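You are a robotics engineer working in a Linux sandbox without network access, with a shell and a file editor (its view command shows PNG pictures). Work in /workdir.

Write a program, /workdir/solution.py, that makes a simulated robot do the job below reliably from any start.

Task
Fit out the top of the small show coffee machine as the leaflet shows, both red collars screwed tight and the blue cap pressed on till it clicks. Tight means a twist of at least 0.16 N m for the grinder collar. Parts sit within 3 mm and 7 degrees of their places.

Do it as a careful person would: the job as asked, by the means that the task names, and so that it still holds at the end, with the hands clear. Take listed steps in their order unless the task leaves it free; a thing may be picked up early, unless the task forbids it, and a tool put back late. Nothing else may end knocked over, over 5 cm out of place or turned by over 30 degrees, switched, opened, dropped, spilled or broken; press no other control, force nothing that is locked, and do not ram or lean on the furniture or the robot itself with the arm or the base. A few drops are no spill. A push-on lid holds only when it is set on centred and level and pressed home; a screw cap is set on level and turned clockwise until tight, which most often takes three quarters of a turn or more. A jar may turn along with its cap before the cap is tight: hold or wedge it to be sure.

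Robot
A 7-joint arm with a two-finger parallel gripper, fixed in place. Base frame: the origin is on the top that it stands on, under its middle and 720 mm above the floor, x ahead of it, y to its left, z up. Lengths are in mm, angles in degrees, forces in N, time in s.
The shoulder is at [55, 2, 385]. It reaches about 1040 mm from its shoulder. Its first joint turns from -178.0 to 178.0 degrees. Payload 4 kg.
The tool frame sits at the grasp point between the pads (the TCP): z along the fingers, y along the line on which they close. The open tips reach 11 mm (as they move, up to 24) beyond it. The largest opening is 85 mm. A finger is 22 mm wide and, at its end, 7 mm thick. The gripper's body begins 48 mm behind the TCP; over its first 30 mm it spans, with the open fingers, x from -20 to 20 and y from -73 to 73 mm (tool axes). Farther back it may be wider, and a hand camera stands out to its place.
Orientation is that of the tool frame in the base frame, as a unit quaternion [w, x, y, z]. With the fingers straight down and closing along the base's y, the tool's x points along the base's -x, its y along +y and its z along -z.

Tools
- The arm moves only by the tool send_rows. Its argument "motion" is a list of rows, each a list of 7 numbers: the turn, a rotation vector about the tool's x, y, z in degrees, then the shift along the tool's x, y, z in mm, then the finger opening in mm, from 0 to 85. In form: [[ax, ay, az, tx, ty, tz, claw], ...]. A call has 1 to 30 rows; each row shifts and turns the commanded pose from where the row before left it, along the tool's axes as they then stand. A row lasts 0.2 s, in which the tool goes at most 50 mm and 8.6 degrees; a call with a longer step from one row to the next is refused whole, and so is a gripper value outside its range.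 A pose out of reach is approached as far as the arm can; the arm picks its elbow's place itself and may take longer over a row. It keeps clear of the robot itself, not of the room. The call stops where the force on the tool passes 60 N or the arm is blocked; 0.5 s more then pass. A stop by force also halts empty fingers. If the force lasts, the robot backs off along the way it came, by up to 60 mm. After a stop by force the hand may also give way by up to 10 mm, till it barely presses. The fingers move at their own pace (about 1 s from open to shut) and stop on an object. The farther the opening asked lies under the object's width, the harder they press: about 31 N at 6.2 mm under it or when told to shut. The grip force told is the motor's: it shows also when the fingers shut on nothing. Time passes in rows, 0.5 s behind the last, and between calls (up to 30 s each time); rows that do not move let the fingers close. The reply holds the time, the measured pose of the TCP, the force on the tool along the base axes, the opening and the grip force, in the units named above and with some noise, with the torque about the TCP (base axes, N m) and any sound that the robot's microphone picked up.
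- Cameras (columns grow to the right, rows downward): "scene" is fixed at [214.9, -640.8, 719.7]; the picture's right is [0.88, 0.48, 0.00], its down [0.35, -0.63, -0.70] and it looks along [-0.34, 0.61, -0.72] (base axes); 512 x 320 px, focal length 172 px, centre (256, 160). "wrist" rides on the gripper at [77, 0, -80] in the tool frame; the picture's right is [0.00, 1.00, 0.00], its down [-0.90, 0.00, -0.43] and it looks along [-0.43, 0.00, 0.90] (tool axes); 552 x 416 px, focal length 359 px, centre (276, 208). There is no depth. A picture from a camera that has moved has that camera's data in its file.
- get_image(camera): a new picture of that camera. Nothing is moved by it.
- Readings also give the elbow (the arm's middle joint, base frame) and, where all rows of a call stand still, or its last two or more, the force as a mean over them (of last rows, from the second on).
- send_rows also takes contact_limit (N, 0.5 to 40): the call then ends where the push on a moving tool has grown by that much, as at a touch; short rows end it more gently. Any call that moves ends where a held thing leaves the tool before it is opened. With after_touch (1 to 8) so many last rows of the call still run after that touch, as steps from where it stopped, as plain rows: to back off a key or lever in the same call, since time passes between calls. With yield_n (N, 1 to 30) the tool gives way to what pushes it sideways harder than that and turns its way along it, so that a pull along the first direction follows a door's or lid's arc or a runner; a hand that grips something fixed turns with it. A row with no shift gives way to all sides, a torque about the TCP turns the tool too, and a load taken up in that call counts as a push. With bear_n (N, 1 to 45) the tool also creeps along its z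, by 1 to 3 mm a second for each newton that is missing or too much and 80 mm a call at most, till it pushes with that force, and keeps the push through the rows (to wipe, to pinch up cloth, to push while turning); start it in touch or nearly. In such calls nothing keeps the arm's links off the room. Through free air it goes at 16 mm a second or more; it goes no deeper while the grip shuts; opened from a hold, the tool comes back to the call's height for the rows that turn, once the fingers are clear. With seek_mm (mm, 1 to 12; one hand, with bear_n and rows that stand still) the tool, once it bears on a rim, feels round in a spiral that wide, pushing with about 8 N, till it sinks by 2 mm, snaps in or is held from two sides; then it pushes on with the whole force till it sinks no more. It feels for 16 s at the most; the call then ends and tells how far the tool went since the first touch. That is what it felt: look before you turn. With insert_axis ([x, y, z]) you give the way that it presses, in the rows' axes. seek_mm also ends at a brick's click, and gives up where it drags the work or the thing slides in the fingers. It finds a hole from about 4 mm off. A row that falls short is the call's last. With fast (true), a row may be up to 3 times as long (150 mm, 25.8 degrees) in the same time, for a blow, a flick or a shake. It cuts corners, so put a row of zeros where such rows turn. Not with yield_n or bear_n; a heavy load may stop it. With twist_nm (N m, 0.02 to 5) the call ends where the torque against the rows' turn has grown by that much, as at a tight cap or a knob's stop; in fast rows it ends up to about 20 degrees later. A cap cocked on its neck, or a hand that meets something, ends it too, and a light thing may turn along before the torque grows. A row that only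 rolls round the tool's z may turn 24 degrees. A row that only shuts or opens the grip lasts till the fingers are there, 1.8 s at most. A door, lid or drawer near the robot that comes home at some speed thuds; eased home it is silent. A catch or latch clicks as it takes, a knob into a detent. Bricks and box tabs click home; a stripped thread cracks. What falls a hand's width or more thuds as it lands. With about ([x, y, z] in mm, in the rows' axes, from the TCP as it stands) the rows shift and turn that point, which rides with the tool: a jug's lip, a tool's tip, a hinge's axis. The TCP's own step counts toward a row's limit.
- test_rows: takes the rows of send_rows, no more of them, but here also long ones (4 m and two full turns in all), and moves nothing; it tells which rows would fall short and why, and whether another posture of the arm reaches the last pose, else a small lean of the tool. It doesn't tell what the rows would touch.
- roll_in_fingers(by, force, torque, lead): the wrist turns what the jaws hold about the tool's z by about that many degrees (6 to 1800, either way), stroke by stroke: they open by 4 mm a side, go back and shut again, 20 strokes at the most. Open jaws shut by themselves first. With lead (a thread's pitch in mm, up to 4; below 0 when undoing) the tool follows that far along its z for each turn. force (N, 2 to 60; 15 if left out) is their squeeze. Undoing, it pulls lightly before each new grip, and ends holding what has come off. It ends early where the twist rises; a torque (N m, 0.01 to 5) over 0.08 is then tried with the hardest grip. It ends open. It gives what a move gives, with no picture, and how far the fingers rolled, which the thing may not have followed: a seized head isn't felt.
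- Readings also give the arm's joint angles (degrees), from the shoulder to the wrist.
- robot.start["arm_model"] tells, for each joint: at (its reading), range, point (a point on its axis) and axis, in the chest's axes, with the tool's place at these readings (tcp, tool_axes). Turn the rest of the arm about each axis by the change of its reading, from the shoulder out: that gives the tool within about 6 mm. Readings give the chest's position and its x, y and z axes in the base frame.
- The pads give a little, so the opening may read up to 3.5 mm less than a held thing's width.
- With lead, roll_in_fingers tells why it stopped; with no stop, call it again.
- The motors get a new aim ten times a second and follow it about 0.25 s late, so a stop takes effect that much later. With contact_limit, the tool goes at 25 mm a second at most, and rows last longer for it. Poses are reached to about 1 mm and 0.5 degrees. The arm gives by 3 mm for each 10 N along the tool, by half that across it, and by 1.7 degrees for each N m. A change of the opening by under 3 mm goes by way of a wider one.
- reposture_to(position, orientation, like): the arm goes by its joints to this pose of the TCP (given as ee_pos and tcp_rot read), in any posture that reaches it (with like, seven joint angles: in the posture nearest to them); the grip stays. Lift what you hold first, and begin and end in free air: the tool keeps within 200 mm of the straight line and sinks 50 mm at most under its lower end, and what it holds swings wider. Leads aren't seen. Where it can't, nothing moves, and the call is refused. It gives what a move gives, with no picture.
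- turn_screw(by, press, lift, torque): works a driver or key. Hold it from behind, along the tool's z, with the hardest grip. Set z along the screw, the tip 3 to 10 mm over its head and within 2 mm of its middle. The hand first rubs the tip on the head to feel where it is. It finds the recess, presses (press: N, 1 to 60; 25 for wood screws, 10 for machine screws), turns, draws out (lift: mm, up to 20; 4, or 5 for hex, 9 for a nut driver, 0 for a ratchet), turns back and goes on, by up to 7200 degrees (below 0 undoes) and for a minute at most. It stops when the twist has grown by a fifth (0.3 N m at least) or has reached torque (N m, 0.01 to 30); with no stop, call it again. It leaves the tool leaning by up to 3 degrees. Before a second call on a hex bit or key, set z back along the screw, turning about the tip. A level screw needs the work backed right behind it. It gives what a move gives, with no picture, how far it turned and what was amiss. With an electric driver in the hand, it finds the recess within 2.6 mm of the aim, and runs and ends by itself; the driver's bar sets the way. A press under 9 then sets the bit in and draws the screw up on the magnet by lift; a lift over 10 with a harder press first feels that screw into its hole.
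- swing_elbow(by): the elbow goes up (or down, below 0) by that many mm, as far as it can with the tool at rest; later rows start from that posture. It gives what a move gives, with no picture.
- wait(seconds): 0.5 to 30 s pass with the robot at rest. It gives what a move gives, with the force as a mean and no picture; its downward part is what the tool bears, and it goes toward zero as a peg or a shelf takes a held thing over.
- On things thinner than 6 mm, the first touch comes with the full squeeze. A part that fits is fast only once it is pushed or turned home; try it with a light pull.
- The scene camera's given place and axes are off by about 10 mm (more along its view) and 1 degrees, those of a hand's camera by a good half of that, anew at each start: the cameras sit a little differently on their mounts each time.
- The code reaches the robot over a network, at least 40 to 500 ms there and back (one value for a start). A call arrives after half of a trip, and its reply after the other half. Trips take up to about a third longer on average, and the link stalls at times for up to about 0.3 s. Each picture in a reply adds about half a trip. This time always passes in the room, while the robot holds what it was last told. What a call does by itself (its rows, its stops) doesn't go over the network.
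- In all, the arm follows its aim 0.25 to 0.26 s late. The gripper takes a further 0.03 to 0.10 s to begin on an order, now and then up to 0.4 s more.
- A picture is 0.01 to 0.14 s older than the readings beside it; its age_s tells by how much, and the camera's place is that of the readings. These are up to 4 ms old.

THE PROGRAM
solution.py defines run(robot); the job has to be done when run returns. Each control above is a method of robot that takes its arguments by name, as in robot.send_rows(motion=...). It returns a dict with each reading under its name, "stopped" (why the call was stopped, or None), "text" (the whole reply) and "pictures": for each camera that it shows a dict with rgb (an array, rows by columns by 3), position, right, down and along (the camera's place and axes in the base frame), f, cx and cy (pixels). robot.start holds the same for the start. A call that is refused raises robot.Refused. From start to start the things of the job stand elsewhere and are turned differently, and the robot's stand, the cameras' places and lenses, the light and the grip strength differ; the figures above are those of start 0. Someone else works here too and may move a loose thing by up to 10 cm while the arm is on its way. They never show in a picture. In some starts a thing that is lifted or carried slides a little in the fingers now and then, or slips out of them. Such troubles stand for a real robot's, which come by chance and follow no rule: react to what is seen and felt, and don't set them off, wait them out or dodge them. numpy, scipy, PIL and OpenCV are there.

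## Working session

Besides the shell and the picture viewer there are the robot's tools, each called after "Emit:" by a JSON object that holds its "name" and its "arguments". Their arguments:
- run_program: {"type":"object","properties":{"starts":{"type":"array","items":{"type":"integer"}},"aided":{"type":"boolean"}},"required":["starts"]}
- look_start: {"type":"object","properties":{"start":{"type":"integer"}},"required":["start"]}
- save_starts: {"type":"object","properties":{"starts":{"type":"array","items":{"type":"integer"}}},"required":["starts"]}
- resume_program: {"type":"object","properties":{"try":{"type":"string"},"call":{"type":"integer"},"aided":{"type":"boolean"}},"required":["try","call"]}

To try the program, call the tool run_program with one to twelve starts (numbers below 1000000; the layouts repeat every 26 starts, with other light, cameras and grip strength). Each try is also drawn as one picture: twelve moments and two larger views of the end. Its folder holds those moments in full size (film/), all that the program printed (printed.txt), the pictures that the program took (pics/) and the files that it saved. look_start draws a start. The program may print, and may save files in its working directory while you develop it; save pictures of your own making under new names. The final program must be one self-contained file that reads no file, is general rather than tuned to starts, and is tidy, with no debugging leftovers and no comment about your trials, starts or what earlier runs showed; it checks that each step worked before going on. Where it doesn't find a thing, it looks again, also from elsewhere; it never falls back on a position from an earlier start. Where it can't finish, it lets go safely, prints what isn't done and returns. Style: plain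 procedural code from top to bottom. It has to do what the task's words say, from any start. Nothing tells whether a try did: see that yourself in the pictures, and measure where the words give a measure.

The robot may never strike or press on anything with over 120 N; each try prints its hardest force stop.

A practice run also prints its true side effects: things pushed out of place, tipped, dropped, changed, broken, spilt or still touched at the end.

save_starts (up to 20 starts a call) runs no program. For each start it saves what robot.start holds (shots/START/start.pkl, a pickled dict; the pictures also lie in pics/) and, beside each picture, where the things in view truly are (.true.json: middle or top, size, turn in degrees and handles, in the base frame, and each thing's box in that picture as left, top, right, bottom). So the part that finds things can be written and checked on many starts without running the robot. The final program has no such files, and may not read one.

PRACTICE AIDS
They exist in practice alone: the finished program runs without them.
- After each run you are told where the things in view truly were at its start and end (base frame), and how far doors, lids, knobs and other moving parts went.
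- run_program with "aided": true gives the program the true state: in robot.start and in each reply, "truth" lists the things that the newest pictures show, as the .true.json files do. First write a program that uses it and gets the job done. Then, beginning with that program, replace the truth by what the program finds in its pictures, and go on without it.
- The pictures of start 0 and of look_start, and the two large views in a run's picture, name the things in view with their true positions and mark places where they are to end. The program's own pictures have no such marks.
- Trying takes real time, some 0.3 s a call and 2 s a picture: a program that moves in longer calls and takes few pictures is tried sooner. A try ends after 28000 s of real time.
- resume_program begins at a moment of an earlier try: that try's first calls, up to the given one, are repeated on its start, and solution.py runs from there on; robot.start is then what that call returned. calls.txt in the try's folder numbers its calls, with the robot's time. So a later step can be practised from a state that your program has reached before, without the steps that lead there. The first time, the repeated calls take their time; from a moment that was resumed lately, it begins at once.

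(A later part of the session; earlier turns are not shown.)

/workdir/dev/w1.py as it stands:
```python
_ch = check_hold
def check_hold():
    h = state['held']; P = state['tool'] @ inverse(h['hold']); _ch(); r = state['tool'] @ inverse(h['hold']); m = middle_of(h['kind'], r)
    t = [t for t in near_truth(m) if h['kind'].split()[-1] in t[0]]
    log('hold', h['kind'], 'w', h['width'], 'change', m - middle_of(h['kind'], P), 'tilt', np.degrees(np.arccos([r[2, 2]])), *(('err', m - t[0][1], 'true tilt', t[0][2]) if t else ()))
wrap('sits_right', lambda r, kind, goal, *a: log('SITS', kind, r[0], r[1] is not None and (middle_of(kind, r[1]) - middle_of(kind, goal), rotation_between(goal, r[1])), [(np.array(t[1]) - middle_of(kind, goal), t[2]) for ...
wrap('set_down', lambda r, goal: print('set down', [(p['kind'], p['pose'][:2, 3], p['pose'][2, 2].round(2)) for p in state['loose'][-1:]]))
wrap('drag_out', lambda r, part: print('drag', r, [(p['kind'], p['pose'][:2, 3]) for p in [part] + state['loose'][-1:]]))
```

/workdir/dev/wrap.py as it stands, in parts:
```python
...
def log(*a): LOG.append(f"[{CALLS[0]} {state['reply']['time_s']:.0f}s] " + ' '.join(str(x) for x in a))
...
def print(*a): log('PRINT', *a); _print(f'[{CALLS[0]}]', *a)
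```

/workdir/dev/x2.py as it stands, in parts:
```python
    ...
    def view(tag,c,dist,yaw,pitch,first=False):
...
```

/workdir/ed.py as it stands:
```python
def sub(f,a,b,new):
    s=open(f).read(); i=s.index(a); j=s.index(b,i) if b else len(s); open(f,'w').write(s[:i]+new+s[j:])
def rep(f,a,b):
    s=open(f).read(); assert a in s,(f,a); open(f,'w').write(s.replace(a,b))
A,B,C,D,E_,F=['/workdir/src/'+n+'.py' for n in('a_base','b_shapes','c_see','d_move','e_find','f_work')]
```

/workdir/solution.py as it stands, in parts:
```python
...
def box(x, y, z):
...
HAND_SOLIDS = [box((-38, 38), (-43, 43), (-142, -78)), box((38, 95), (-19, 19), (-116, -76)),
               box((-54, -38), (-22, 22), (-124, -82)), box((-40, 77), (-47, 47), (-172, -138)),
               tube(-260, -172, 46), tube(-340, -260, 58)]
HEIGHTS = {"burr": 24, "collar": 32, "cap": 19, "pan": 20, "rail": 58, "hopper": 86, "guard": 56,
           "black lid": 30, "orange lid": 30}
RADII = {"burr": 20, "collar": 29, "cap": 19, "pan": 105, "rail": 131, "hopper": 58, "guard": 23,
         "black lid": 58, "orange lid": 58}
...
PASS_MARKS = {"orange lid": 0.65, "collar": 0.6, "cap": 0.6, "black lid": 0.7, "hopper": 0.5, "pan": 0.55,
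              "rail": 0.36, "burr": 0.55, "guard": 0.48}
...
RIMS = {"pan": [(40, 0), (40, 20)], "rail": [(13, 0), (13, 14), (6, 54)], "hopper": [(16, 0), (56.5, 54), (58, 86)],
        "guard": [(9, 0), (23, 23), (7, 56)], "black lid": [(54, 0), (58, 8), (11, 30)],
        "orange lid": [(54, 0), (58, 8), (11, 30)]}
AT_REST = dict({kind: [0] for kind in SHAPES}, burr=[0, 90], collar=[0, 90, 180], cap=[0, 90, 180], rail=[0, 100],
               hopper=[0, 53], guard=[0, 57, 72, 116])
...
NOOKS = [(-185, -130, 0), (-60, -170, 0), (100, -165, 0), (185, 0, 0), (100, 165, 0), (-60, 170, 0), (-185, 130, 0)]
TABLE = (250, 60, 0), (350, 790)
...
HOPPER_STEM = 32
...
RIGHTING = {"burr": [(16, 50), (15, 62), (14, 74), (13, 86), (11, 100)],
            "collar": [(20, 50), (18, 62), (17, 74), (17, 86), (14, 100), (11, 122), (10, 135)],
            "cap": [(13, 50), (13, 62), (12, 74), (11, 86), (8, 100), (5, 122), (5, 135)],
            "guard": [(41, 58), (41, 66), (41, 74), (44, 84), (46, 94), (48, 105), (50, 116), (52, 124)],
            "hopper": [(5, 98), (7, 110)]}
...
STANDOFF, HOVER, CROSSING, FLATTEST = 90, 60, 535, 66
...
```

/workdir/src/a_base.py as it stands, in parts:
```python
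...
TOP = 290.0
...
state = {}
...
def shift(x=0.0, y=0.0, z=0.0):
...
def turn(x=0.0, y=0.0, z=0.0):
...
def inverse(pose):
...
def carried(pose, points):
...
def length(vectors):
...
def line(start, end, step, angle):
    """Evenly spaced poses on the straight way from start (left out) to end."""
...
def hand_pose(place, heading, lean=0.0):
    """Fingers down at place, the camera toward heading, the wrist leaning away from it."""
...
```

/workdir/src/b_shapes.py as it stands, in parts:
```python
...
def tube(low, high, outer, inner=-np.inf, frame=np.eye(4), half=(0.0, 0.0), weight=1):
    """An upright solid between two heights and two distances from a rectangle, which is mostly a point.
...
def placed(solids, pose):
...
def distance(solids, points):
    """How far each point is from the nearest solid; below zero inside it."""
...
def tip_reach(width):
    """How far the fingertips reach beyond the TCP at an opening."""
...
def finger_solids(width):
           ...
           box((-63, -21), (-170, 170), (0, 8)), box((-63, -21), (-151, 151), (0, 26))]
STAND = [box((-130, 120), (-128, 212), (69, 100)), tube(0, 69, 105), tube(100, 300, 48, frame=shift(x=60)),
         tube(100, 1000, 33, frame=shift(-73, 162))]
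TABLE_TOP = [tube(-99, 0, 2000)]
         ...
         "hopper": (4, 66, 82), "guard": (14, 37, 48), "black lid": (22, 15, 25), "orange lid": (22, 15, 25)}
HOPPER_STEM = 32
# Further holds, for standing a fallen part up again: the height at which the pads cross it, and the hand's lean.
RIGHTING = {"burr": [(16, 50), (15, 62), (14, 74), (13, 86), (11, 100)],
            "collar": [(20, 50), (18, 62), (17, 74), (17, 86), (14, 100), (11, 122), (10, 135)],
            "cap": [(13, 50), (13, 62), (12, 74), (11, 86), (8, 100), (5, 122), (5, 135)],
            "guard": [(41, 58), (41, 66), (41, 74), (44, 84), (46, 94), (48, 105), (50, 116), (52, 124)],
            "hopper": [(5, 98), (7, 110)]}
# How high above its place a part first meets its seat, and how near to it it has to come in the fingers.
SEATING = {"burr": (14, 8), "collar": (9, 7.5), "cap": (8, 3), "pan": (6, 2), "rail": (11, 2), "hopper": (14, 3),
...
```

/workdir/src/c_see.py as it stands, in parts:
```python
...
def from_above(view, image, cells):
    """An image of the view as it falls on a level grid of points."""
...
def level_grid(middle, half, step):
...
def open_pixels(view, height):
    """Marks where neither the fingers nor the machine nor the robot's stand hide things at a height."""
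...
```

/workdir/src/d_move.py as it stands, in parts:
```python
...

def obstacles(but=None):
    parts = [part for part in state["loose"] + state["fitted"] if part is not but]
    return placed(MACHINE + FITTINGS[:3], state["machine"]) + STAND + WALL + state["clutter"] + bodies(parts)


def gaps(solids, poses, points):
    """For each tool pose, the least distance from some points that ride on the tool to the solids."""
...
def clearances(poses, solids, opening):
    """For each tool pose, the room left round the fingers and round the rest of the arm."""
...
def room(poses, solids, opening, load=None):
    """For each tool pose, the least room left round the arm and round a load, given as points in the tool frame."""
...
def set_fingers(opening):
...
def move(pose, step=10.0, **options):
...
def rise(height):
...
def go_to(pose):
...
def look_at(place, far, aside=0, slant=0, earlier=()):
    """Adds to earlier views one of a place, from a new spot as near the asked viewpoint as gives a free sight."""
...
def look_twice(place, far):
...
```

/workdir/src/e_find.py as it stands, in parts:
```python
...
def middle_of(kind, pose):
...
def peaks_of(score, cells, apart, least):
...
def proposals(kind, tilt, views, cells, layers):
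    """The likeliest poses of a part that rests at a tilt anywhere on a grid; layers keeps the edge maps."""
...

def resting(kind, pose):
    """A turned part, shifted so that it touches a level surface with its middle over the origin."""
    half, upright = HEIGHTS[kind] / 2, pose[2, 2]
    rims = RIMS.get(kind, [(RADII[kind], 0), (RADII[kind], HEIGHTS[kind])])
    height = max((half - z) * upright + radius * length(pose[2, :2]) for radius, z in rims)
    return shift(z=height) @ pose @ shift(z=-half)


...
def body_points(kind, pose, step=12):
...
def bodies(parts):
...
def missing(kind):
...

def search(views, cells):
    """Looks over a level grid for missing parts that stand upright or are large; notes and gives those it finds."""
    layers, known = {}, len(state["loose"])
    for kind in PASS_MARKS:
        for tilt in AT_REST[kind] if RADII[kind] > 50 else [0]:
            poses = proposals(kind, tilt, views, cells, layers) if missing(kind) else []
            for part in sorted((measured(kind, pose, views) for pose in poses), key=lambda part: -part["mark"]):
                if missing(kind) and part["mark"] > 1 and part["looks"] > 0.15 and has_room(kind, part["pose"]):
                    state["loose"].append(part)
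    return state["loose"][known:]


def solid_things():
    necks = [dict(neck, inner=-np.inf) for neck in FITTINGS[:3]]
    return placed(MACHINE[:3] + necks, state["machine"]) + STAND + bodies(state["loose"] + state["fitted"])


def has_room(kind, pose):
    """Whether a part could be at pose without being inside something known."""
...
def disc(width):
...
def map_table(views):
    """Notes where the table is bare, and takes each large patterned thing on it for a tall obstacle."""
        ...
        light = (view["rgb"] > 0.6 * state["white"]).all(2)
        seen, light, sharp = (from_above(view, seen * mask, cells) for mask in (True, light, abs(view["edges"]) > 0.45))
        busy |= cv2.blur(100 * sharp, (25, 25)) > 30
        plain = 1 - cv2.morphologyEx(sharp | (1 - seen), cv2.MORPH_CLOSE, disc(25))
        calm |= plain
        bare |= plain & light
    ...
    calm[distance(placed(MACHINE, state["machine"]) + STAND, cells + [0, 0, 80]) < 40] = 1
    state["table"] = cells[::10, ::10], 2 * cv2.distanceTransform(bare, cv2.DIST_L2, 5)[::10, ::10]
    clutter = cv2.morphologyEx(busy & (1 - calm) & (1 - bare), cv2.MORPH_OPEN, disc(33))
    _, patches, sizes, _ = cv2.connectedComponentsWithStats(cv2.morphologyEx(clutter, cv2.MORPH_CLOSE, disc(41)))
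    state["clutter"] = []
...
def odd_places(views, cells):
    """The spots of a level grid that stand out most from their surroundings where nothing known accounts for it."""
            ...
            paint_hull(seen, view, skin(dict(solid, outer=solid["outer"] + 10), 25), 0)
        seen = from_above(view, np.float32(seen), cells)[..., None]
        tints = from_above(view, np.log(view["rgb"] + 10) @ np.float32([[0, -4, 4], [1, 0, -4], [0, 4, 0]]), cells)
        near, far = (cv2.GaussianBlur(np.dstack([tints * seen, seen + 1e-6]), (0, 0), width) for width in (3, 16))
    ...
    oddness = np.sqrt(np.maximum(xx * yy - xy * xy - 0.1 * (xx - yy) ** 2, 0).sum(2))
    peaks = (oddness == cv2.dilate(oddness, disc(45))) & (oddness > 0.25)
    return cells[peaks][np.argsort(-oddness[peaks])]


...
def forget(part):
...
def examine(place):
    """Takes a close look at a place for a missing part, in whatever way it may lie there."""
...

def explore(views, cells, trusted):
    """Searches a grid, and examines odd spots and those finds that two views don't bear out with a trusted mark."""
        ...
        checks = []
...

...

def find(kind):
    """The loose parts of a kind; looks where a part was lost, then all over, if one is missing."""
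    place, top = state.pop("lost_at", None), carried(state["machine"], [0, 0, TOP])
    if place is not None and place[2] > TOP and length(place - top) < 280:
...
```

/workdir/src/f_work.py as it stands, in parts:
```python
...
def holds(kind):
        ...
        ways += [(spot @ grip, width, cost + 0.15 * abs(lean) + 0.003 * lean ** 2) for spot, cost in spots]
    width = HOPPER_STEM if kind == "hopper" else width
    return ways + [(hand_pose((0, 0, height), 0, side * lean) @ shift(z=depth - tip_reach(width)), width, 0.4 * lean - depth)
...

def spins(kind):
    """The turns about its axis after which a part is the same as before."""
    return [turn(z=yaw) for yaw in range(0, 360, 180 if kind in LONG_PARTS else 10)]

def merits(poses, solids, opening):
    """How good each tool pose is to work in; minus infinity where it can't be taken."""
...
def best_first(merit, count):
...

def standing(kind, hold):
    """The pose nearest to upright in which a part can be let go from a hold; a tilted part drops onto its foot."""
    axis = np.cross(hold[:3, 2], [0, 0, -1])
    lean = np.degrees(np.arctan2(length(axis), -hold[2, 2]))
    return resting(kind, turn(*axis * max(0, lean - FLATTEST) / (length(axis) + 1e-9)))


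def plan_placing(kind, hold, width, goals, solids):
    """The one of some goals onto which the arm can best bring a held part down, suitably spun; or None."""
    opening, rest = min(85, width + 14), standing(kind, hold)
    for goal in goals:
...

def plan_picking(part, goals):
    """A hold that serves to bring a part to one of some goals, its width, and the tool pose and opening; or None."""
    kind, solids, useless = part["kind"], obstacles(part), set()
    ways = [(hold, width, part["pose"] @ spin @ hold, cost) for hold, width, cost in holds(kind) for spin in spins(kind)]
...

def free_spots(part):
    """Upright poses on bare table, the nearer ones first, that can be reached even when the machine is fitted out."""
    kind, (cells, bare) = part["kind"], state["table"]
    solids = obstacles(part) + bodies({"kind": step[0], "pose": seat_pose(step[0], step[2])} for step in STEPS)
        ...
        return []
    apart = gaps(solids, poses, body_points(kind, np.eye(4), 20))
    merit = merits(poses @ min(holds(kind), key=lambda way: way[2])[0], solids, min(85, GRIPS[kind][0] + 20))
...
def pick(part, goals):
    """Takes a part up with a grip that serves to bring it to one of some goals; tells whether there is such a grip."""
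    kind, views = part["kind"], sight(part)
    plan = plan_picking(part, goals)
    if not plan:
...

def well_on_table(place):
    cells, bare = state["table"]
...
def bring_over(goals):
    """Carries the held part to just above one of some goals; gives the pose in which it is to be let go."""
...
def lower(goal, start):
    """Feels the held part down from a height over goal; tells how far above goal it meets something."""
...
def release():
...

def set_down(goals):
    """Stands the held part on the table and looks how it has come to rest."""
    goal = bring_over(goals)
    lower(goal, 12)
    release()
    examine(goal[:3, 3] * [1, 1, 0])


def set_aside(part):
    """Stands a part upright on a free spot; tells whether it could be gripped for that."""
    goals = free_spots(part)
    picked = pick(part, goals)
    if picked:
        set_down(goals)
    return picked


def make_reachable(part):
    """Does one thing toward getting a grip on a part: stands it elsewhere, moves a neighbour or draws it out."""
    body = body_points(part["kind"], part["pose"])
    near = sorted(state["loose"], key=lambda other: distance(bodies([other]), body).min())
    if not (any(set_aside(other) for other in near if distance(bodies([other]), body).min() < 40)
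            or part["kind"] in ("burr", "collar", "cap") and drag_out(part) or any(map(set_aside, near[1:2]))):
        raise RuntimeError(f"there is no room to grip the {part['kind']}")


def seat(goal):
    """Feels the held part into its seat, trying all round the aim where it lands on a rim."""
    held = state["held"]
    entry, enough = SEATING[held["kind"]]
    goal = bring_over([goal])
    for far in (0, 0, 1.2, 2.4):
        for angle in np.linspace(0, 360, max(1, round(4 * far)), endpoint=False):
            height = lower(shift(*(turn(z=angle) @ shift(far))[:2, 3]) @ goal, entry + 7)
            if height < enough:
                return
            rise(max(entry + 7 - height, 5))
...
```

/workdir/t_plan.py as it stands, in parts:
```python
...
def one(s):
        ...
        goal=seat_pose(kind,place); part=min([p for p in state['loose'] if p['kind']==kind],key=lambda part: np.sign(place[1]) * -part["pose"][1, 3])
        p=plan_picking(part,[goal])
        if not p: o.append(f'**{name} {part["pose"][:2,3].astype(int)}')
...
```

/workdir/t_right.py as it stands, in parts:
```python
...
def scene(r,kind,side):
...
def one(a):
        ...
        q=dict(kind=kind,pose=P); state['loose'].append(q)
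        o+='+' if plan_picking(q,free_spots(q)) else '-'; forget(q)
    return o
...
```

View /workdir/pics/a.png

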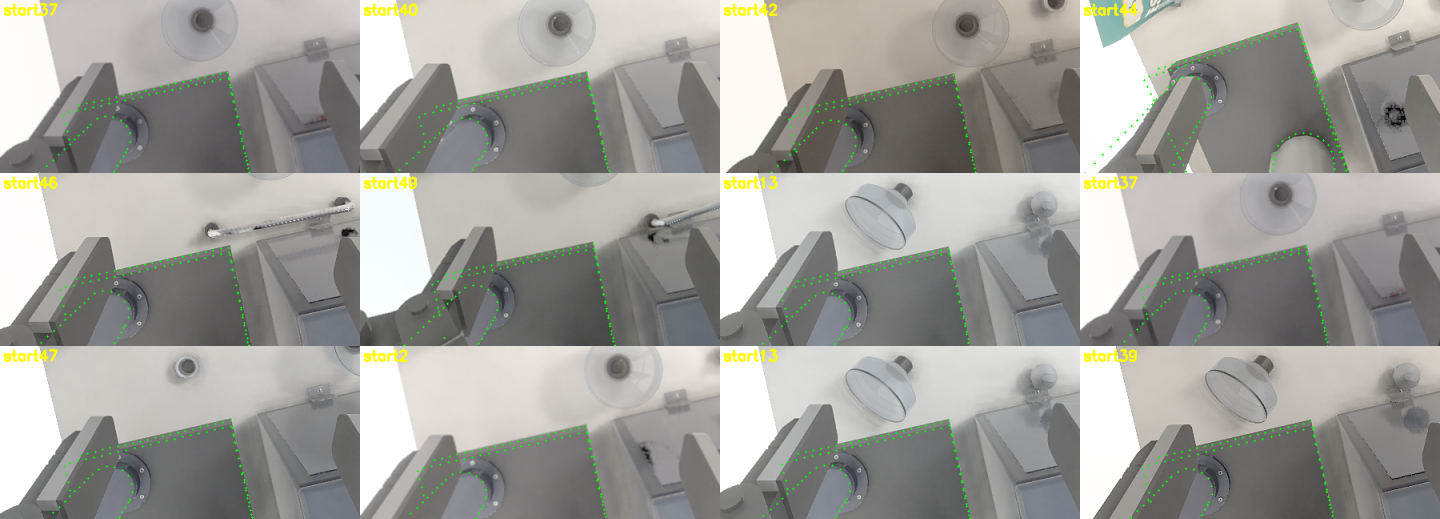

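```bash
cd /workdir && export OMP_NUM_THREADS=1 OPENBLAS_NUM_THREADS=1 && python3 - <<'E'
from ed import *
rep(B,'box((-130, 120), (-128, 212), (69, 100))','box((-90, 120), (-128, 214), (69, 100))')
rep(B,'tube(100, 1000, 33, frame=shift(-73, 162))','tube(100, 1000, 30, frame=shift(-56, 170))')
# table bounds
rep(E_,'''    state["table"] = cells[::10, ::10], 2 * cv2.distanceTransform(bare, cv2.DIST_L2, 5)[::10, ::10]
''','''    _, areas, sizes, _ = cv2.connectedComponentsWithStats(bare)
    bare &= sizes[areas, 4] > 20000
    corners = cells[bare > 0] if bare.any() else cells.reshape(-1, 3)
    state["table"] = box(*np.c_[corners.min(0), corners.max(0)][:2], (-1000, 1000))
    state["bare"] = cells[::10, ::10], 2 * cv2.distanceTransform(bare, cv2.DIST_L2, 5)[::10, ::10]
''')
rep(E_,'''        seen = from_above(view, np.float32(seen), cells)[..., None]
''','''        seen = (from_above(view, np.float32(seen), cells) * (distance([state["table"]], cells) < -4))[..., None]
''')
rep(E_,'''    peaks = (oddness == cv2.dilate(oddness, disc(45))) & (oddness > 0.25)
    return cells[peaks][np.argsort(-oddness[peaks])]
''','''    return peaks_of(oddness, cells, 45, 0.25)
''')
sub(E_,'def search(','\n\ndef solid_things','''def search(views, cells, trusted):
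    """Looks over a level grid for missing parts that stand upright or are large; a trusted mark needs no closer look."""
    layers = {}
    for kind in PASS_MARKS:
        for tilt in AT_REST[kind] if RADII[kind] > 50 else [0]:
            poses = proposals(kind, tilt, views, cells, layers) if missing(kind) else []
            for part in sorted((measured(kind, pose, views) for pose in poses), key=lambda part: -part["mark"]):
                if missing(kind) and part["mark"] > 1 and part["looks"] > 0.15 and has_room(kind, part["pose"]):
                    state["loose"].append(dict(part, doubtful=part["looks"] < 1.5 or part["mark"] < trusted))
''')
sub(E_,'def explore(','\n\ndef find(','''def explore(views, cells, trusted=np.inf):
    """Searches a grid, and examines doubtful finds and odd spots."""
    for _ in range(2):
        search(views, cells, trusted)
        checks = []
        for part in [part for part in state["loose"] if part.get("doubtful")]:
            forget(part)
            checks.append(examine(np.r_[middle_of(part["kind"], part["pose"])[:2], cells[0, 0, 2]]))
        if all(checks):
            break
    for place in odd_places(views, cells)[:4]:
        if any(map(missing, PASS_MARKS)):
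            examine(place)


def forget_absent(views):
    for part in state["loose"]:
        seen = measured(part["kind"], part["pose"], views)
        if seen["looks"] > 0.8 and seen["mark"] < 0.55:
            forget(part)


def look_over(middle, half):
    """Looks afresh at the loose parts on a level patch."""
    views = look_twice(middle, 220 + half)
    if views:
        forget_absent(views)
        explore(views, level_grid(middle, (half, half), 2.0))


def survey():
    """Finds the loose parts: beside and in front of the machine, and if need be close by it and on its top."""
    y = state["machine"][1, 3]
    spots = [(130, y + 270), (170, 620), (400, 600), (380, y + 270), (560, y + 110), (560, y - 110),
             (380, y - 270), (440, -500), (220, -500), (190, min(-230, y - 250))]
    views = [view for spot in spots for view in look_at((*spot, 0), 520)]
    if not views:
        raise RuntimeError("the table could not be looked at")
    coarse, cells = level_grid((330, 50, 0), (170, 600), 8.0), level_grid(*TABLE, 2.0)
    state["white"] = np.median(np.vstack([from_above(view, view["rgb"], coarse)[
        from_above(view, open_pixels(view, 0), coarse) > 0] for view in views]), 0)
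    forget_absent(views)
    for _ in range(2):
        search(views, cells, 1.15)
        map_table(views)
    explore(views, cells, 1.15)
    if any(map(missing, PASS_MARKS)):
        views += [view for nook in carried(state["machine"], NOOKS) for view in look_at(nook, 470)]
        explore(views, cells, 1.15)
    if any(map(missing, PASS_MARKS)):
        look_over(carried(state["machine"], [0, 0, TOP]), 150)
    map_table(views)
''')
rep(E_,'''    forget_absent(views)
    for _ in range(2):
        search(views, cells, 1.15)
        map_table(views)
''','''    forget_absent(views)
    map_table(views)
    search(views, cells, 1.15)
    map_table(views)
''')
# righting
sub(B,'HOPPER_STEM = 32','RIGHTING','''# Further holds, for standing a fallen part up again: the height at which the pads cross it, and the hand's lean.
''')
rep(B,'''(14, 100), (11, 122), (10, 135)]''','''(14, 100), (10, 135), (10, 150)]''')
rep(B,'''(8, 100), (5, 122), (5, 135)]''','''(8, 100), (5, 135), (5, 150)]''')
rep(B,'''"hopper": [(5, 98), (7, 110)]}
''','''"hopper": [(5, 98), (7, 110)], "rail": [(13, 52), (13, 62), (12, 72)]}
RIGHTING_WIDTHS = {"hopper": 33, "rail": 26}
''')
sub(F,'    width = HOPPER_STEM','\n\ndef spins','''    width = RIGHTING_WIDTHS.get(kind, width)
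    for spot in [shift(RAIL_END) @ turn(z=yaw) for yaw in (-90, 90)] if kind == "rail" else [np.eye(4)]:
        ways += [(spot @ hand_pose((0, 0, height), 0, side * lean) @ shift(z=depth - tip_reach(width)),
                  width, 0.4 * lean - depth)
                 for height, lean in RIGHTING.get(kind, []) for side in (-1, 1) for depth in (4, 7)]
    return ways
''')
sub(F,'def standing(','\n\ndef plan_placing','''def standing(kind, hold):
    """The pose in which to let a part go: so near upright that it drops onto its foot, or else lying at rest."""
    axis = np.cross(hold[:3, 2], [0, 0, -1])
    tilt = max(0, np.degrees(np.arctan2(length(axis), -hold[2, 2])) - FLATTEST)
    if tilt > 0.75 * np.degrees(np.arctan2(rims(kind)[0][0], HEIGHTS[kind] / 2)):
        tilt = min((rest for rest in AT_REST[kind] if rest > tilt - 2), default=tilt)
    return resting(kind, turn(*axis * tilt / (length(axis) + 1e-9)))
''')
rep(E_,'''    rims = RIMS.get(kind, [(RADII[kind], 0), (RADII[kind], HEIGHTS[kind])])
''','')
rep(E_,'for radius, z in rims)','for radius, z in rims(kind))')
rep(E_,'def resting(','''def rims(kind):
    return RIMS.get(kind, [(RADII[kind], 0), (RADII[kind], HEIGHTS[kind])])


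def resting(''')
rep(F,'''def plan_picking(part, goals):''','''def plan_picking(part, goals, solids):''')
rep(F,'''    kind, solids, useless = part["kind"], obstacles(part), set()''','''    kind, useless = part["kind"], set()''')
rep(F,'plan = plan_picking(part, goals)','plan = plan_picking(part, goals, obstacles(part))')
rep(F,'def free_spots(part):','def free_spots(part, keep_clear=()):')
rep(F,'''(cells, bare) = part["kind"], state["table"]''','''(cells, bare) = part["kind"], state["bare"]''')
rep(F,'apart = gaps(solids, poses,','apart = gaps([*solids, *keep_clear], poses,')
rep(D,'''def obstacles(but=None):
    parts = [part for part in state["loose"] + state["fitted"] if part is not but]''','''def obstacles(*but):
    parts = [part for part in state["loose"] + state["fitted"] if not any(part is other for other in but)]''')
sub(F,'def well_on_table(','\n\ndef check_hold','''def plan_dragging(part, solids):
    """The tool poses between which the shut fingertips can draw a squat part into the open, or None."""
    kind, axis = part["kind"], part["pose"][:3, 2]
    body, middle = body_points(kind, part["pose"]), middle_of(kind, part["pose"])
    tips = [hand_pose([*middle[:2], body[:, 2].max() - 6], heading, lean) @ turn(x=cant)
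            for heading in range(0, 360, 10) for lean in range(-60, 61, 10) for cant in (-30, -15, 0, 15, 30)]
    tools = [shift(z=np.abs(tip[2, :2]) @ [11, 7]) @ tip @ shift(z=-tip_reach(0)) for tip in tips]
    # A part on its side would roll away, unless it is drawn along its axis.
    angles = np.degrees(np.arctan2(axis[1], axis[0])) + np.arange(0, 360, 15 if abs(axis[2]) > 0.3 else 180)
    ways = [np.array([shift(*(turn(z=angle) @ shift(far))[:2, 3]) for far in range(10, 101, 10)]) for angle in angles]
    ways = [way for way in ways if gaps(solids, way, body).min() > min(distance(solids, body).min() - 1, 5)
            and distance([state["table"]], carried(way[-1], body)).max() < -40]
    for index in best_first(merits(tools, solids, 0), 20) if HEIGHTS[kind] < 60 and RADII[kind] < 30 else ():
        tool, over = tools[index], shift(z=25) @ tools[index]
        clear = [way for way in ways if room([*way @ tool, way[-1] @ over], solids, 0).min() > 0]
        if clear and room(line(over, over @ shift(z=-60), 10, 5), solids, 0).min() > 0:
            return tool, max(clear, key=lambda way: gaps(solids, way, body).sum())[-1] @ tool
    return None


def drag_out(part):
    """Draws a part into the open; tells whether there is room for that."""
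    plan = plan_dragging(part, obstacles(part))
    if plan:
        start, end = plan
        set_fingers(0)
        go_to(shift(z=25) @ start @ shift(z=-60))
        move(shift(z=25) @ start, contact_limit=6)
        move(shift(z=-4) @ start, 1.5, contact_limit=3)
        move(end @ inverse(start) @ state["aim"], 5, contact_limit=15)
        rise(25)
        forget(part)
        look_over(carried(state["tool"], [0, 0, tip_reach(0)]) * [1, 1, 0], 130)
    return bool(plan)
''')
sub(F,'def set_down(','\n\ndef seat(','''def set_down(goals):
    """Stands the held part on the table and looks how it has come to rest."""
    goal = bring_over(goals)
    lower(goal, 12)
    release()
    if not examine(goal[:3, 3] * [1, 1, 0]):
        look_over(goal[:3, 3] * [1, 1, 0], 260)


def set_aside(part, keep_clear=()):
    """Stands a part upright on a free spot; tells whether it could be gripped for that."""
    goals = free_spots(part, keep_clear)
    picked = pick(part, goals)
    if picked:
        set_down(goals)
    return picked


def clear_the_way(part):
    """Sets aside the loose parts that keep the hand from gripping or drawing a part; tells whether it moved any."""
    solids = obstacles(*state["loose"])
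    grip = plan_picking(part, free_spots(part), solids)
    tools = [grip[2]] if grip else plan_dragging(part, solids) or []
    way = [pose for tool in tools for pose in line(tool @ shift(z=-STANDOFF), tool, 30, 5)]
    hand = [solid for pose in way for solid in placed(HAND_SOLIDS + finger_solids(60), pose)]
    in_the_way = [other for other in state["loose"]
                  if other is not part and distance(hand, body_points(other["kind"], other["pose"])).min() < 12]
    return any([set_aside(other, [dict(solid, outer=solid["outer"] + 25) for solid in hand]) for other in in_the_way])


def make_reachable(part):
    """Does one thing toward getting a grip on a part: stands it elsewhere, draws it out or clears the way to it."""
    its_place = bodies([part]) if part["pose"][2, 2] > 0.99 else []
    if not (set_aside(part, its_place) or drag_out(part) or clear_the_way(part)):
        raise RuntimeError(f"there is no room to grip the {part['kind']}")
''')
rep('/workdir/t_plan.py','plan_picking(part,[goal])','plan_picking(part,[goal],obstacles(part))')
rep('/workdir/t_right.py',"'+' if plan_picking(q,free_spots(q)) else '-'","'+' if plan_picking(q,free_spots(q),obstacles(q)) else 'd' if plan_dragging(q,obstacles(q)) else 'c' if plan_picking(q,free_spots(q),obstacles(*state['loose'])) else '-'")
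rep('/workdir/dev/w1.py',"lambda r, goal: print('set down'","lambda r, goal: log('set down'")
rep('/workdir/dev/w1.py',"lambda r, part: print('drag'","lambda r, part: log('drag'")
E
python3 t_odd.py "[('023_start3',893,930),('021_start50',0,60),('022_start21',0,60),('020_start40',0,60)]"
timeout 400 python3 t_right.py "[('rail',100),('guard',116),('hopper',53),('burr',90),('collar',180)]"; python3 t_plan.py "range(26)" | grep -E "\*\*|rail|hopper"
python3 - <<'E'
from t_right import *
for r in ('023_start55','023_start3','021_start3'):
    p=scene(r,'burr',-1); state['loose'].append(p); d=plan_dragging(p,obstacles(p)); print(d and (d[0][:3,2],d[1][:3,3]-d[0][:3,3],clearances(d,obstacles(p),0)), state['table']['frame'][:2,3], state['table']['half'])
E
```

```text
rail 100 +-+ +-c ccc +-+ +-+ +-+ -c+ +cc --- c+c +c+ +-+ 16 /36 41
guard 116 d+d +++ ++d +++ +++ +++ +++ +++ +++ +++ ++d ++d 31 /36 16
hopper 53 +++ +++ +++ +++ +++ +++ +++ +++ +++ +++ +++ +++ 36 /36 10
burr 90 +++ dd+ +++ ++c +++ -+c +++ +++ +++ ++c +++ +++ 30 /36 21
collar 180 +++ ddd +++ +++ +++ +++ +++ +++ +++ +++ +++ +++ 33 /36 13
3 y0 2s **house burr [ 145 -130]; house guard 8deg [40  5]; **decaf guard [488 197]
5 y-50 2s house burr 24deg [3 3]; house guard 16deg [40  4]; **decaf guard [529  80]
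9 y50 2s cup rail 32deg [11 23]
13 y50 2s **decaf hopper [ 68 313]; decaf guard 24deg [23 20]
20 y50 2s house collar 24deg [11 28]; **cup rail [212 232]; house guard 24deg [40 14]
23 y50 2s cup rail 29deg [9 0]
(array([-0.1 ,  0.82, -0.56]), array([-25.88, -96.59,   0.  ]), (array([ 3.47, 39.2 ]), array([3.14, 0.54]))) [231.   8.] [331. 738.]
None [231.   8.] [331. 738.]
None [231.   8.] [331. 738.]multiprocessing.pool.RemoteTraceback: 
"""
Traceback (most recent call last):
  File "/workdir/t_odd.py", line 10, in one
    search(views,cells); map_table(views); im[abs(distance(state['clutter'],c+[0,0,30]))<2]=(0,0,255)
    ~~~~~~^^^^^^^^^^^^^
TypeError: search() missing 1 required positional argument: 'trusted'
"""

The above exception was the direct cause of the following exception:

Traceback (most recent call last):
  File "/workdir/t_odd.py", line 16, in <module>
    show(Pool(2).map(one,eval(sys.argv[1])),'pics/a.png',2)
         ~~~~~~~~~~~^^^^^^^^^^^^^^^^^^^^^^^
TypeError: search() missing 1 required positional argument: 'trusted'
```

View /workdir/pics/a.png

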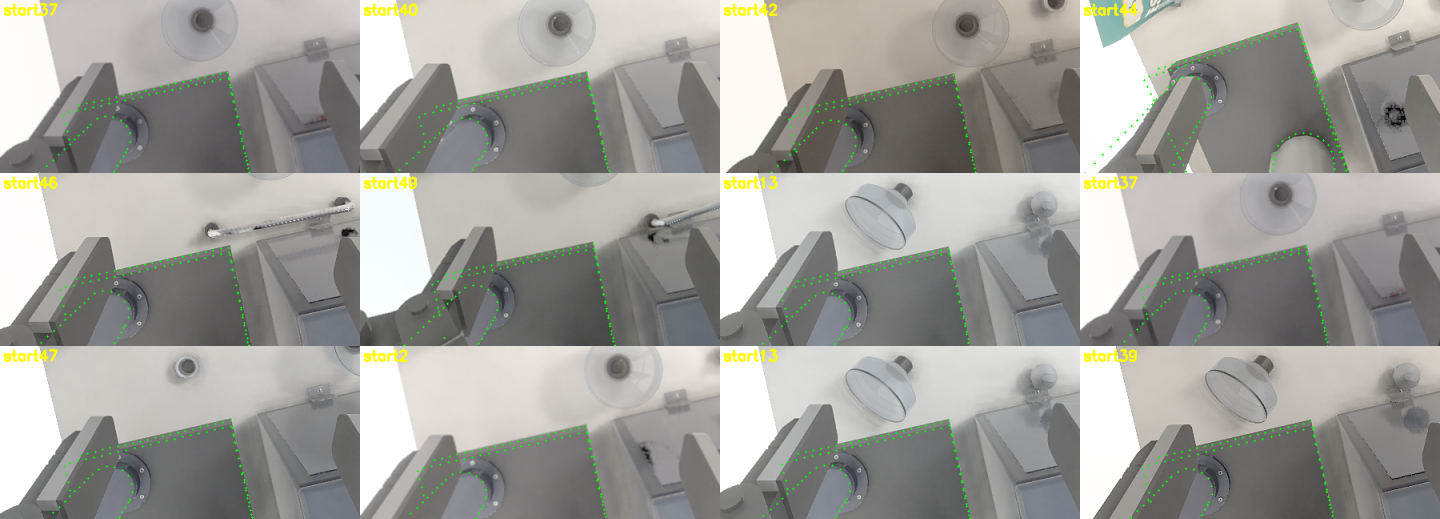

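```bash
cd /workdir; wc -l src/*.py; cat src/a_base.py src/b_shapes.py
```

```text
   82 src/a_base.py
  167 src/b_shapes.py
  140 src/c_see.py
  250 src/d_move.py
  400 src/e_find.py
  463 src/f_work.py
 1502 total
"""Fits out the top of the show coffee machine in the order of its leaflet.

Lengths are in mm and angles in degrees. A pose is a 4 x 4 matrix in the base frame.
A part's own frame has its origin in the middle of its foot and z along its axis.
"""
import cv2
import numpy as np
from scipy.optimize import least_squares
from scipy.spatial.transform import Rotation

# The arm and the hand.
SHOULDER = np.array([60.0, 0.0, 385.0])
UPPER_ARM, FOREARM, HAND, WRIST_OFFSET = 420.8, 314.3, 309.5, 24.6
JOINT_LIMITS = np.array([150.0, 120.0, 170.0, 141.0, 165.0, 113.0, 165.0])
CAMERA_PLACE = np.array([77.0, 0.0, -80.0])
CAMERA_AXIS = np.array([-0.4305, 0.0, 0.9026])

# The machine, in a frame on the table under the middle of its top, x toward its front.
TOP = 290.0
LABELS = np.array([[-39.9, -71.45, TOP + 0.4], [-40.05, 70.7, TOP + 0.4]])
HOUSE, DECAF = (-90.0, -72.0), (-90.0, 72.0)

# The leaflet's steps: the part, what it is called, and where the middle of its foot belongs.
STEPS = [("burr", "house burr", (*HOUSE, 290.0)), ("burr", "decaf burr", (*DECAF, 290.0)),
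         ("collar", "house collar", (*HOUSE, 296.0)), ("collar", "decaf collar", (*DECAF, 296.0)),
         ("cap", "blue cap", (-10.0, 0.0, 290.5)),
         ("pan", "warming pan", (82.2, 0.0, 290.0)), ("rail", "cup rail", (34.0, 0.0, 290.0)),
         ("hopper", "house hopper", (*HOUSE, 314.0)), ("hopper", "decaf hopper", (*DECAF, 314.0)),
         ("guard", "house guard", (*HOUSE, 332.0)), ("guard", "decaf guard", (*DECAF, 332.0)),
         ("black lid", "house lid", (*HOUSE, 393.0)), ("orange lid", "decaf lid", (*DECAF, 393.0))]

state = {}


# ---------------------------------------------------------------- geometry

def shift(x=0.0, y=0.0, z=0.0):
    pose = np.eye(4)
    pose[:3, 3] = x, y, z
    return pose


def turn(x=0.0, y=0.0, z=0.0):
    pose = np.eye(4)
    pose[:3, :3] = cv2.Rodrigues(np.radians([x, y, z], dtype=float))[0]
    return pose


def inverse(pose):
    return np.linalg.inv(pose)


def carried(pose, points):
    return np.asarray(points) @ pose[:3, :3].T + pose[:3, 3]


def length(vectors):
    return np.sqrt(np.square(vectors).sum(-1))


def rotation_between(start, end):
    return Rotation.from_matrix(start[:3, :3].T @ end[:3, :3]).as_rotvec(degrees=True)


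def line(start, end, step, angle):
    """Evenly spaced poses on the straight way from start (left out) to end."""
    spin, way = rotation_between(start, end), end[:3, 3] - start[:3, 3]
    count = int(max(length(way) / step, length(spin) / angle)) + 1
    return [shift(*way * k / count) @ start @ turn(*spin * k / count) for k in range(1, count + 1)]


def hand_pose(place, heading, lean=0.0):
    """Fingers down at place, the camera toward heading, the wrist leaning away from it."""
    return shift(*place) @ turn(z=heading) @ turn(x=180) @ turn(y=lean)


def viewpoint(target, distance, heading, lean):
    return hand_pose(target, heading, lean) @ shift(*-(CAMERA_PLACE + distance * CAMERA_AXIS))


def bearing(place):
    return np.degrees(np.arctan2(place[1] - SHOULDER[1], place[0] - SHOULDER[0]))


# ---------------------------------------------------------------- shapes

def tube(low, high, outer, inner=-np.inf, frame=np.eye(4), half=(0.0, 0.0), weight=1):
    """An upright solid between two heights and two distances from a rectangle, which is mostly a point.

    Its weight tells how much its edges count in a picture.
    """
    return dict(low=low, high=high, outer=outer, inner=inner, frame=frame, half=np.array(half), weight=weight)


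def box(x, y, z):
    return tube(*z, 0.0, frame=shift(np.mean(x), np.mean(y)), half=(np.ptp(x) / 2, np.ptp(y) / 2))


def placed(solids, pose):
    return [dict(solid, frame=pose @ solid["frame"]) for solid in solids]


def distance(solids, points):
    """How far each point is from the nearest solid; below zero inside it."""
    nearest = np.full(points.shape[:-1], np.inf)
    for solid in solids:
        x, y, z = np.moveaxis(carried(inverse(solid["frame"]), points), -1, 0)
        radius = corner_distance(np.abs(x) - solid["half"][0], np.abs(y) - solid["half"][1])
        nearest = np.minimum(nearest, corner_distance(np.maximum(radius - solid["outer"], solid["inner"] - radius),
                                                      np.maximum(solid["low"] - z, z - solid["high"])))
    return nearest


def corner_distance(a, b):
    return np.where(np.minimum(a, b) > 0, np.sqrt(a * a + b * b), np.maximum(a, b))


def ring(solid, radius, height, step):
    """Evenly spaced points round a solid, and the direction of the ring at each."""
    angles = np.radians(np.arange(0.5, 361))
    spokes = np.c_[np.cos(angles), np.sin(angles)]
    corners = np.sign(spokes) * solid["half"] + radius * spokes
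    run = np.r_[0, np.cumsum(length(np.diff(corners, axis=0)))]
    stops = np.linspace(0, run[-1], max(8, int(run[-1] / step)), endpoint=False)
    here, ahead = (carried(solid["frame"], np.c_[np.interp(at, run, corners[:, 0]), np.interp(at, run, corners[:, 1]),
                                                 0 * at + height]) for at in (stops, stops + 0.01))
    return here, (ahead - here) / 0.01


def skin(solid, step):
    """Points all over the sides of a solid."""
    heights = np.linspace(solid["low"], solid["high"], int((solid["high"] - solid["low"]) / step) + 2)
    corners = carried(solid["frame"], [[x, y, 0] for x in (-1, 1) for y in (-1, 1)] * np.r_[solid["half"], 0])
    round_it = np.vstack([ring(solid, solid["outer"], 0, step)[0], corners])
    return (round_it + heights[:, None, None] * solid["frame"][:3, 2]).reshape(-1, 3)


def flanks(solid, eye, step):
    """Points on the two lines where a round solid's side turns away from the eye, and their direction."""
    x, y, _ = carried(inverse(solid["frame"]), eye)
    heights = np.arange(solid["low"] + step / 2, solid["high"] - step / 2, step)
    if solid["half"].any() or np.hypot(x, y) < 2 * solid["outer"]:
        heights = []
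    spread = np.arccos(solid["outer"] / max(np.hypot(x, y), solid["outer"], 1))
    points = [(solid["outer"] * np.cos(angle), solid["outer"] * np.sin(angle), height)
              for angle in np.arctan2(y, x) + np.array([-spread, spread]) for height in heights]
    return carried(solid["frame"], np.reshape(points, (-1, 3))), np.tile(solid["frame"][:3, 2], (len(points), 1))


def outline(solids, eye, step):
    """The edges that an eye sees of some solids, as points and directions; walls without thickness are clear."""
    sharp = [(solid, step / solid["weight"]) for solid in solids if solid["weight"]]
    pieces = [ring(solid, radius, height, fine) for solid, fine in sharp for radius in {solid["outer"], solid["inner"]}
              for height in {solid["low"], solid["high"]} if radius >= 0]
    points, directions = map(np.vstack, zip(*pieces, *(flanks(solid, eye, fine) for solid, fine in sharp)))
    sight = (eye - points) / length(eye - points)[:, None]
    seen = distance(solids, points + np.arange(0.0, 60.0, 1.2)[:, None, None] * sight).min(0) > -0.15
    return points[seen], directions[seen]


def tip_reach(width):
    """How far the fingertips reach beyond the TCP at an opening."""
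    return np.sqrt(57.15 ** 2 - (width / 2 - 5.4) ** 2) - 32.85


def finger_solids(width):
    gap, tip = width / 2, tip_reach(width)
    links = [(11, gap, gap + 8, tip - 12, tip), (11, gap, gap + 13, tip - 38, tip - 12),
             (15, gap, gap + 25, tip - 52, tip - 38), (20, 0, 64 + width * 9 / 85, -95, tip - 52)]
    return [box((-half, half), (side * near, side * far), (back, front))
            for half, near, far, back, front in links for side in (-1, 1)]


RAIL_END = 118
LID = [tube(7, 10, 58.2), tube(12, 29.5, 11)]
SHAPES = {
    "burr": [tube(0, 24, 19.6, 14.8)],
    "collar": [tube(0, 31.7, 28.9, 25), tube(26, 32, 28.6, 17)],
    "cap": [tube(0, 17.5, 18.8, 15.5), tube(15, 17.8, 17, weight=0)],
    "pan": [tube(20, 20, 3, 1.6, half=(97, 37))]
    + [tube(3, 3, 1.5, frame=shift(y=rib), half=(88.5, 0)) for rib in range(-28, 29, 14)],
    "rail": [tube(-110, 110, 5.65, frame=shift(z=52) @ turn(y=90))]
    + [tube(0, 13, 13, frame=shift(x=end), weight=3) for end in (-RAIL_END, RAIL_END)]
    + [tube(18, 44, 6, frame=shift(x=end)) for end in (-RAIL_END, RAIL_END)],
    "hopper": [tube(0, 18, 16, 13.7), tube(18, 26, 20, 13.7), tube(26, 26, 24), tube(54, 85.5, 58, 58)],
    "guard": [tube(22, 24, 22.9), tube(27.5, 55.5, 7), tube(0, 28, 12.5, weight=0)],
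    "black lid": LID,
    "orange lid": LID,
}
MACHINE = [box((-160, 57), (-148, 148), (0, TOP)), box((57, 150), (-148, 148), (186, TOP)),
           box((57, 158), (-148, 148), (0, 41)), box((57, 125), (-135, 135), (41, 186)),
           box((-63, -21), (-170, 170), (0, 8)), box((-63, -21), (-151, 151), (0, 26))]
STAND = [box((-90, 120), (-128, 214), (69, 100)), tube(0, 69, 105), tube(100, 300, 48, frame=shift(x=60)),
         tube(100, 1000, 30, frame=shift(-56, 170))]
TABLE_TOP = [tube(-99, 0, 2000)]
WALL = [box((-900, -195), (-2000, 2000), (0, 2000))]
HAND_SOLIDS = [box((-38, 38), (-43, 43), (-142, -78)), box((38, 95), (-19, 19), (-116, -76)),
               box((-54, -38), (-22, 22), (-124, -82)), box((-40, 77), (-47, 47), (-172, -138)),
               tube(-260, -172, 46), tube(-340, -260, 58)]
HEIGHTS = {"burr": 24, "collar": 32, "cap": 19, "pan": 20, "rail": 58, "hopper": 86, "guard": 56,
           "black lid": 30, "orange lid": 30}
RADII = {"burr": 20, "collar": 29, "cap": 19, "pan": 105, "rail": 131, "hopper": 58, "guard": 23,
         "black lid": 58, "orange lid": 58}
FITTINGS = [tube(TOP, 304, 24.4, 20.6, shift(-90, y)) for y in (-72, 72)] + [
    tube(TOP, 298, 14.3, 11.2, shift(-10)), tube(TOP - 1.5, TOP - 1.5, 2, frame=shift(-6), half=(152, 146))]
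BODIES = dict(SHAPES, pan=[tube(0, 20, 5, half=(95, 35))],
              hopper=[tube(0, 25, 20), tube(25, 39, 38, 22), tube(39, 53, 56, 40), tube(53, 86, 58, 55)])
LONG_PARTS = ("pan", "rail")
UNCOVERED = ("pan", "rail", "black lid", "orange lid")

# Bounds on red over green, blue over green and brightness, all relative to the table.
COLOURS = {"orange lid": ((1.35, 0.0, 0.2), (9.0, 0.72, 2.0)), "collar": ((1.5, 0.75, 0.08), (9.0, 1.3, 0.8)),
           "cap": ((0.0, 1.3, 0.1), (0.8, 9.0, 1.2)), "black lid": ((0.8, 0.8, 0.0), (1.2, 1.25, 0.7))}
GREY = ((0.8, 0.8, 0.1), (1.25, 1.25, 2.0))
PASS_MARKS = {"orange lid": 0.65, "collar": 0.6, "cap": 0.6, "black lid": 0.7, "hopper": 0.5, "pan": 0.55,
              "rail": 0.36, "burr": 0.55, "guard": 0.48}
# Shifts from which the fit of a part with many parallel edges is begun again.
SECOND_GUESSES = {"pan": [(0, 3), (0, 13)], "rail": [(5, 0), (2, 5), (-2, 5)]}
# The rims, as radius and height, on which a tilted part can touch the table, and the tilts at which to look for it.
RIMS = {"pan": [(40, 0), (40, 20)], "rail": [(13, 0), (13, 14), (6, 54)], "hopper": [(16, 0), (56.5, 54), (58, 86)],
        "guard": [(9, 0), (23, 23), (7, 56)], "black lid": [(54, 0), (58, 8), (11, 30)],
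        "orange lid": [(54, 0), (58, 8), (11, 30)]}
AT_REST = dict({kind: [0] for kind in SHAPES}, burr=[0, 90], collar=[0, 90, 180], cap=[0, 90, 180], hopper=[0, 53], guard=[0, 57, 72, 116])
ANY_TILT = dict({kind: range(15, 180, 15) for kind in SHAPES}, burr=range(15, 90, 15), pan=[12])
NOOKS = [(-185, -130, 0), (-60, -170, 0), (100, -165, 0), (185, 0, 0), (100, 165, 0), (-60, 170, 0), (-185, 130, 0)]
TABLE = (250, 60, 0), (350, 790)

# Width in the fingers and, in the part's frame, the lowest height for the fingertips
# and the height at which the pads' middle line crosses the part.
GRIPS = {"burr": (39.6, 9, 19), "collar": (57.7, 9, 21), "cap": (37.8, 3, 12), "pan": (80, 3, 14), "rail": (12, 0, 52),
         "hopper": (4, 66, 82), "guard": (14, 37, 48), "black lid": (22, 15, 25), "orange lid": (22, 15, 25)}
# Further holds, for standing a fallen part up again: the height at which the pads cross it, and the hand's lean.
RIGHTING = {"burr": [(16, 50), (15, 62), (14, 74), (13, 86), (11, 100)],
            "collar": [(20, 50), (18, 62), (17, 74), (17, 86), (14, 100), (10, 135), (10, 150)],
            "cap": [(13, 50), (13, 62), (12, 74), (11, 86), (8, 100), (5, 135), (5, 150)],
            "guard": [(41, 58), (41, 66), (41, 74), (44, 84), (46, 94), (48, 105), (50, 116), (52, 124)],
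            "hopper": [(5, 98), (7, 110)], "rail": [(13, 52), (13, 62), (12, 72)]}
RIGHTING_WIDTHS = {"hopper": 33, "rail": 26}
# How high above its place a part first meets its seat, and how near to it it has to come in the fingers.
SEATING = {"burr": (14, 8), "collar": (9, 7.5), "cap": (8, 3), "pan": (6, 2), "rail": (11, 2), "hopper": (14, 3),
           "guard": (10, 2.5), "black lid": (7, 2), "orange lid": (7, 2)}
# How far a part stands proud of its place until it is screwed or pressed down.
PROUD = {"collar": 6.5, "cap": 2.0}
# How far a held part may have shifted along and turned about the tool's axes.
PLAY = {"pan": (0, 0.5, 5, 0, 2, 2), "rail": (0, 0.3, 0, 0, 0, 2), "hopper": (3, 1, 5, 1, 1, 2)}
USUAL_PLAY = (3, 0.2, 5, 0, 0.7, 0)
STILL = [0] * 6
STANDOFF, HOVER, CROSSING, FLATTEST = 90, 60, 535, 66
TIGHT = 0.3
```

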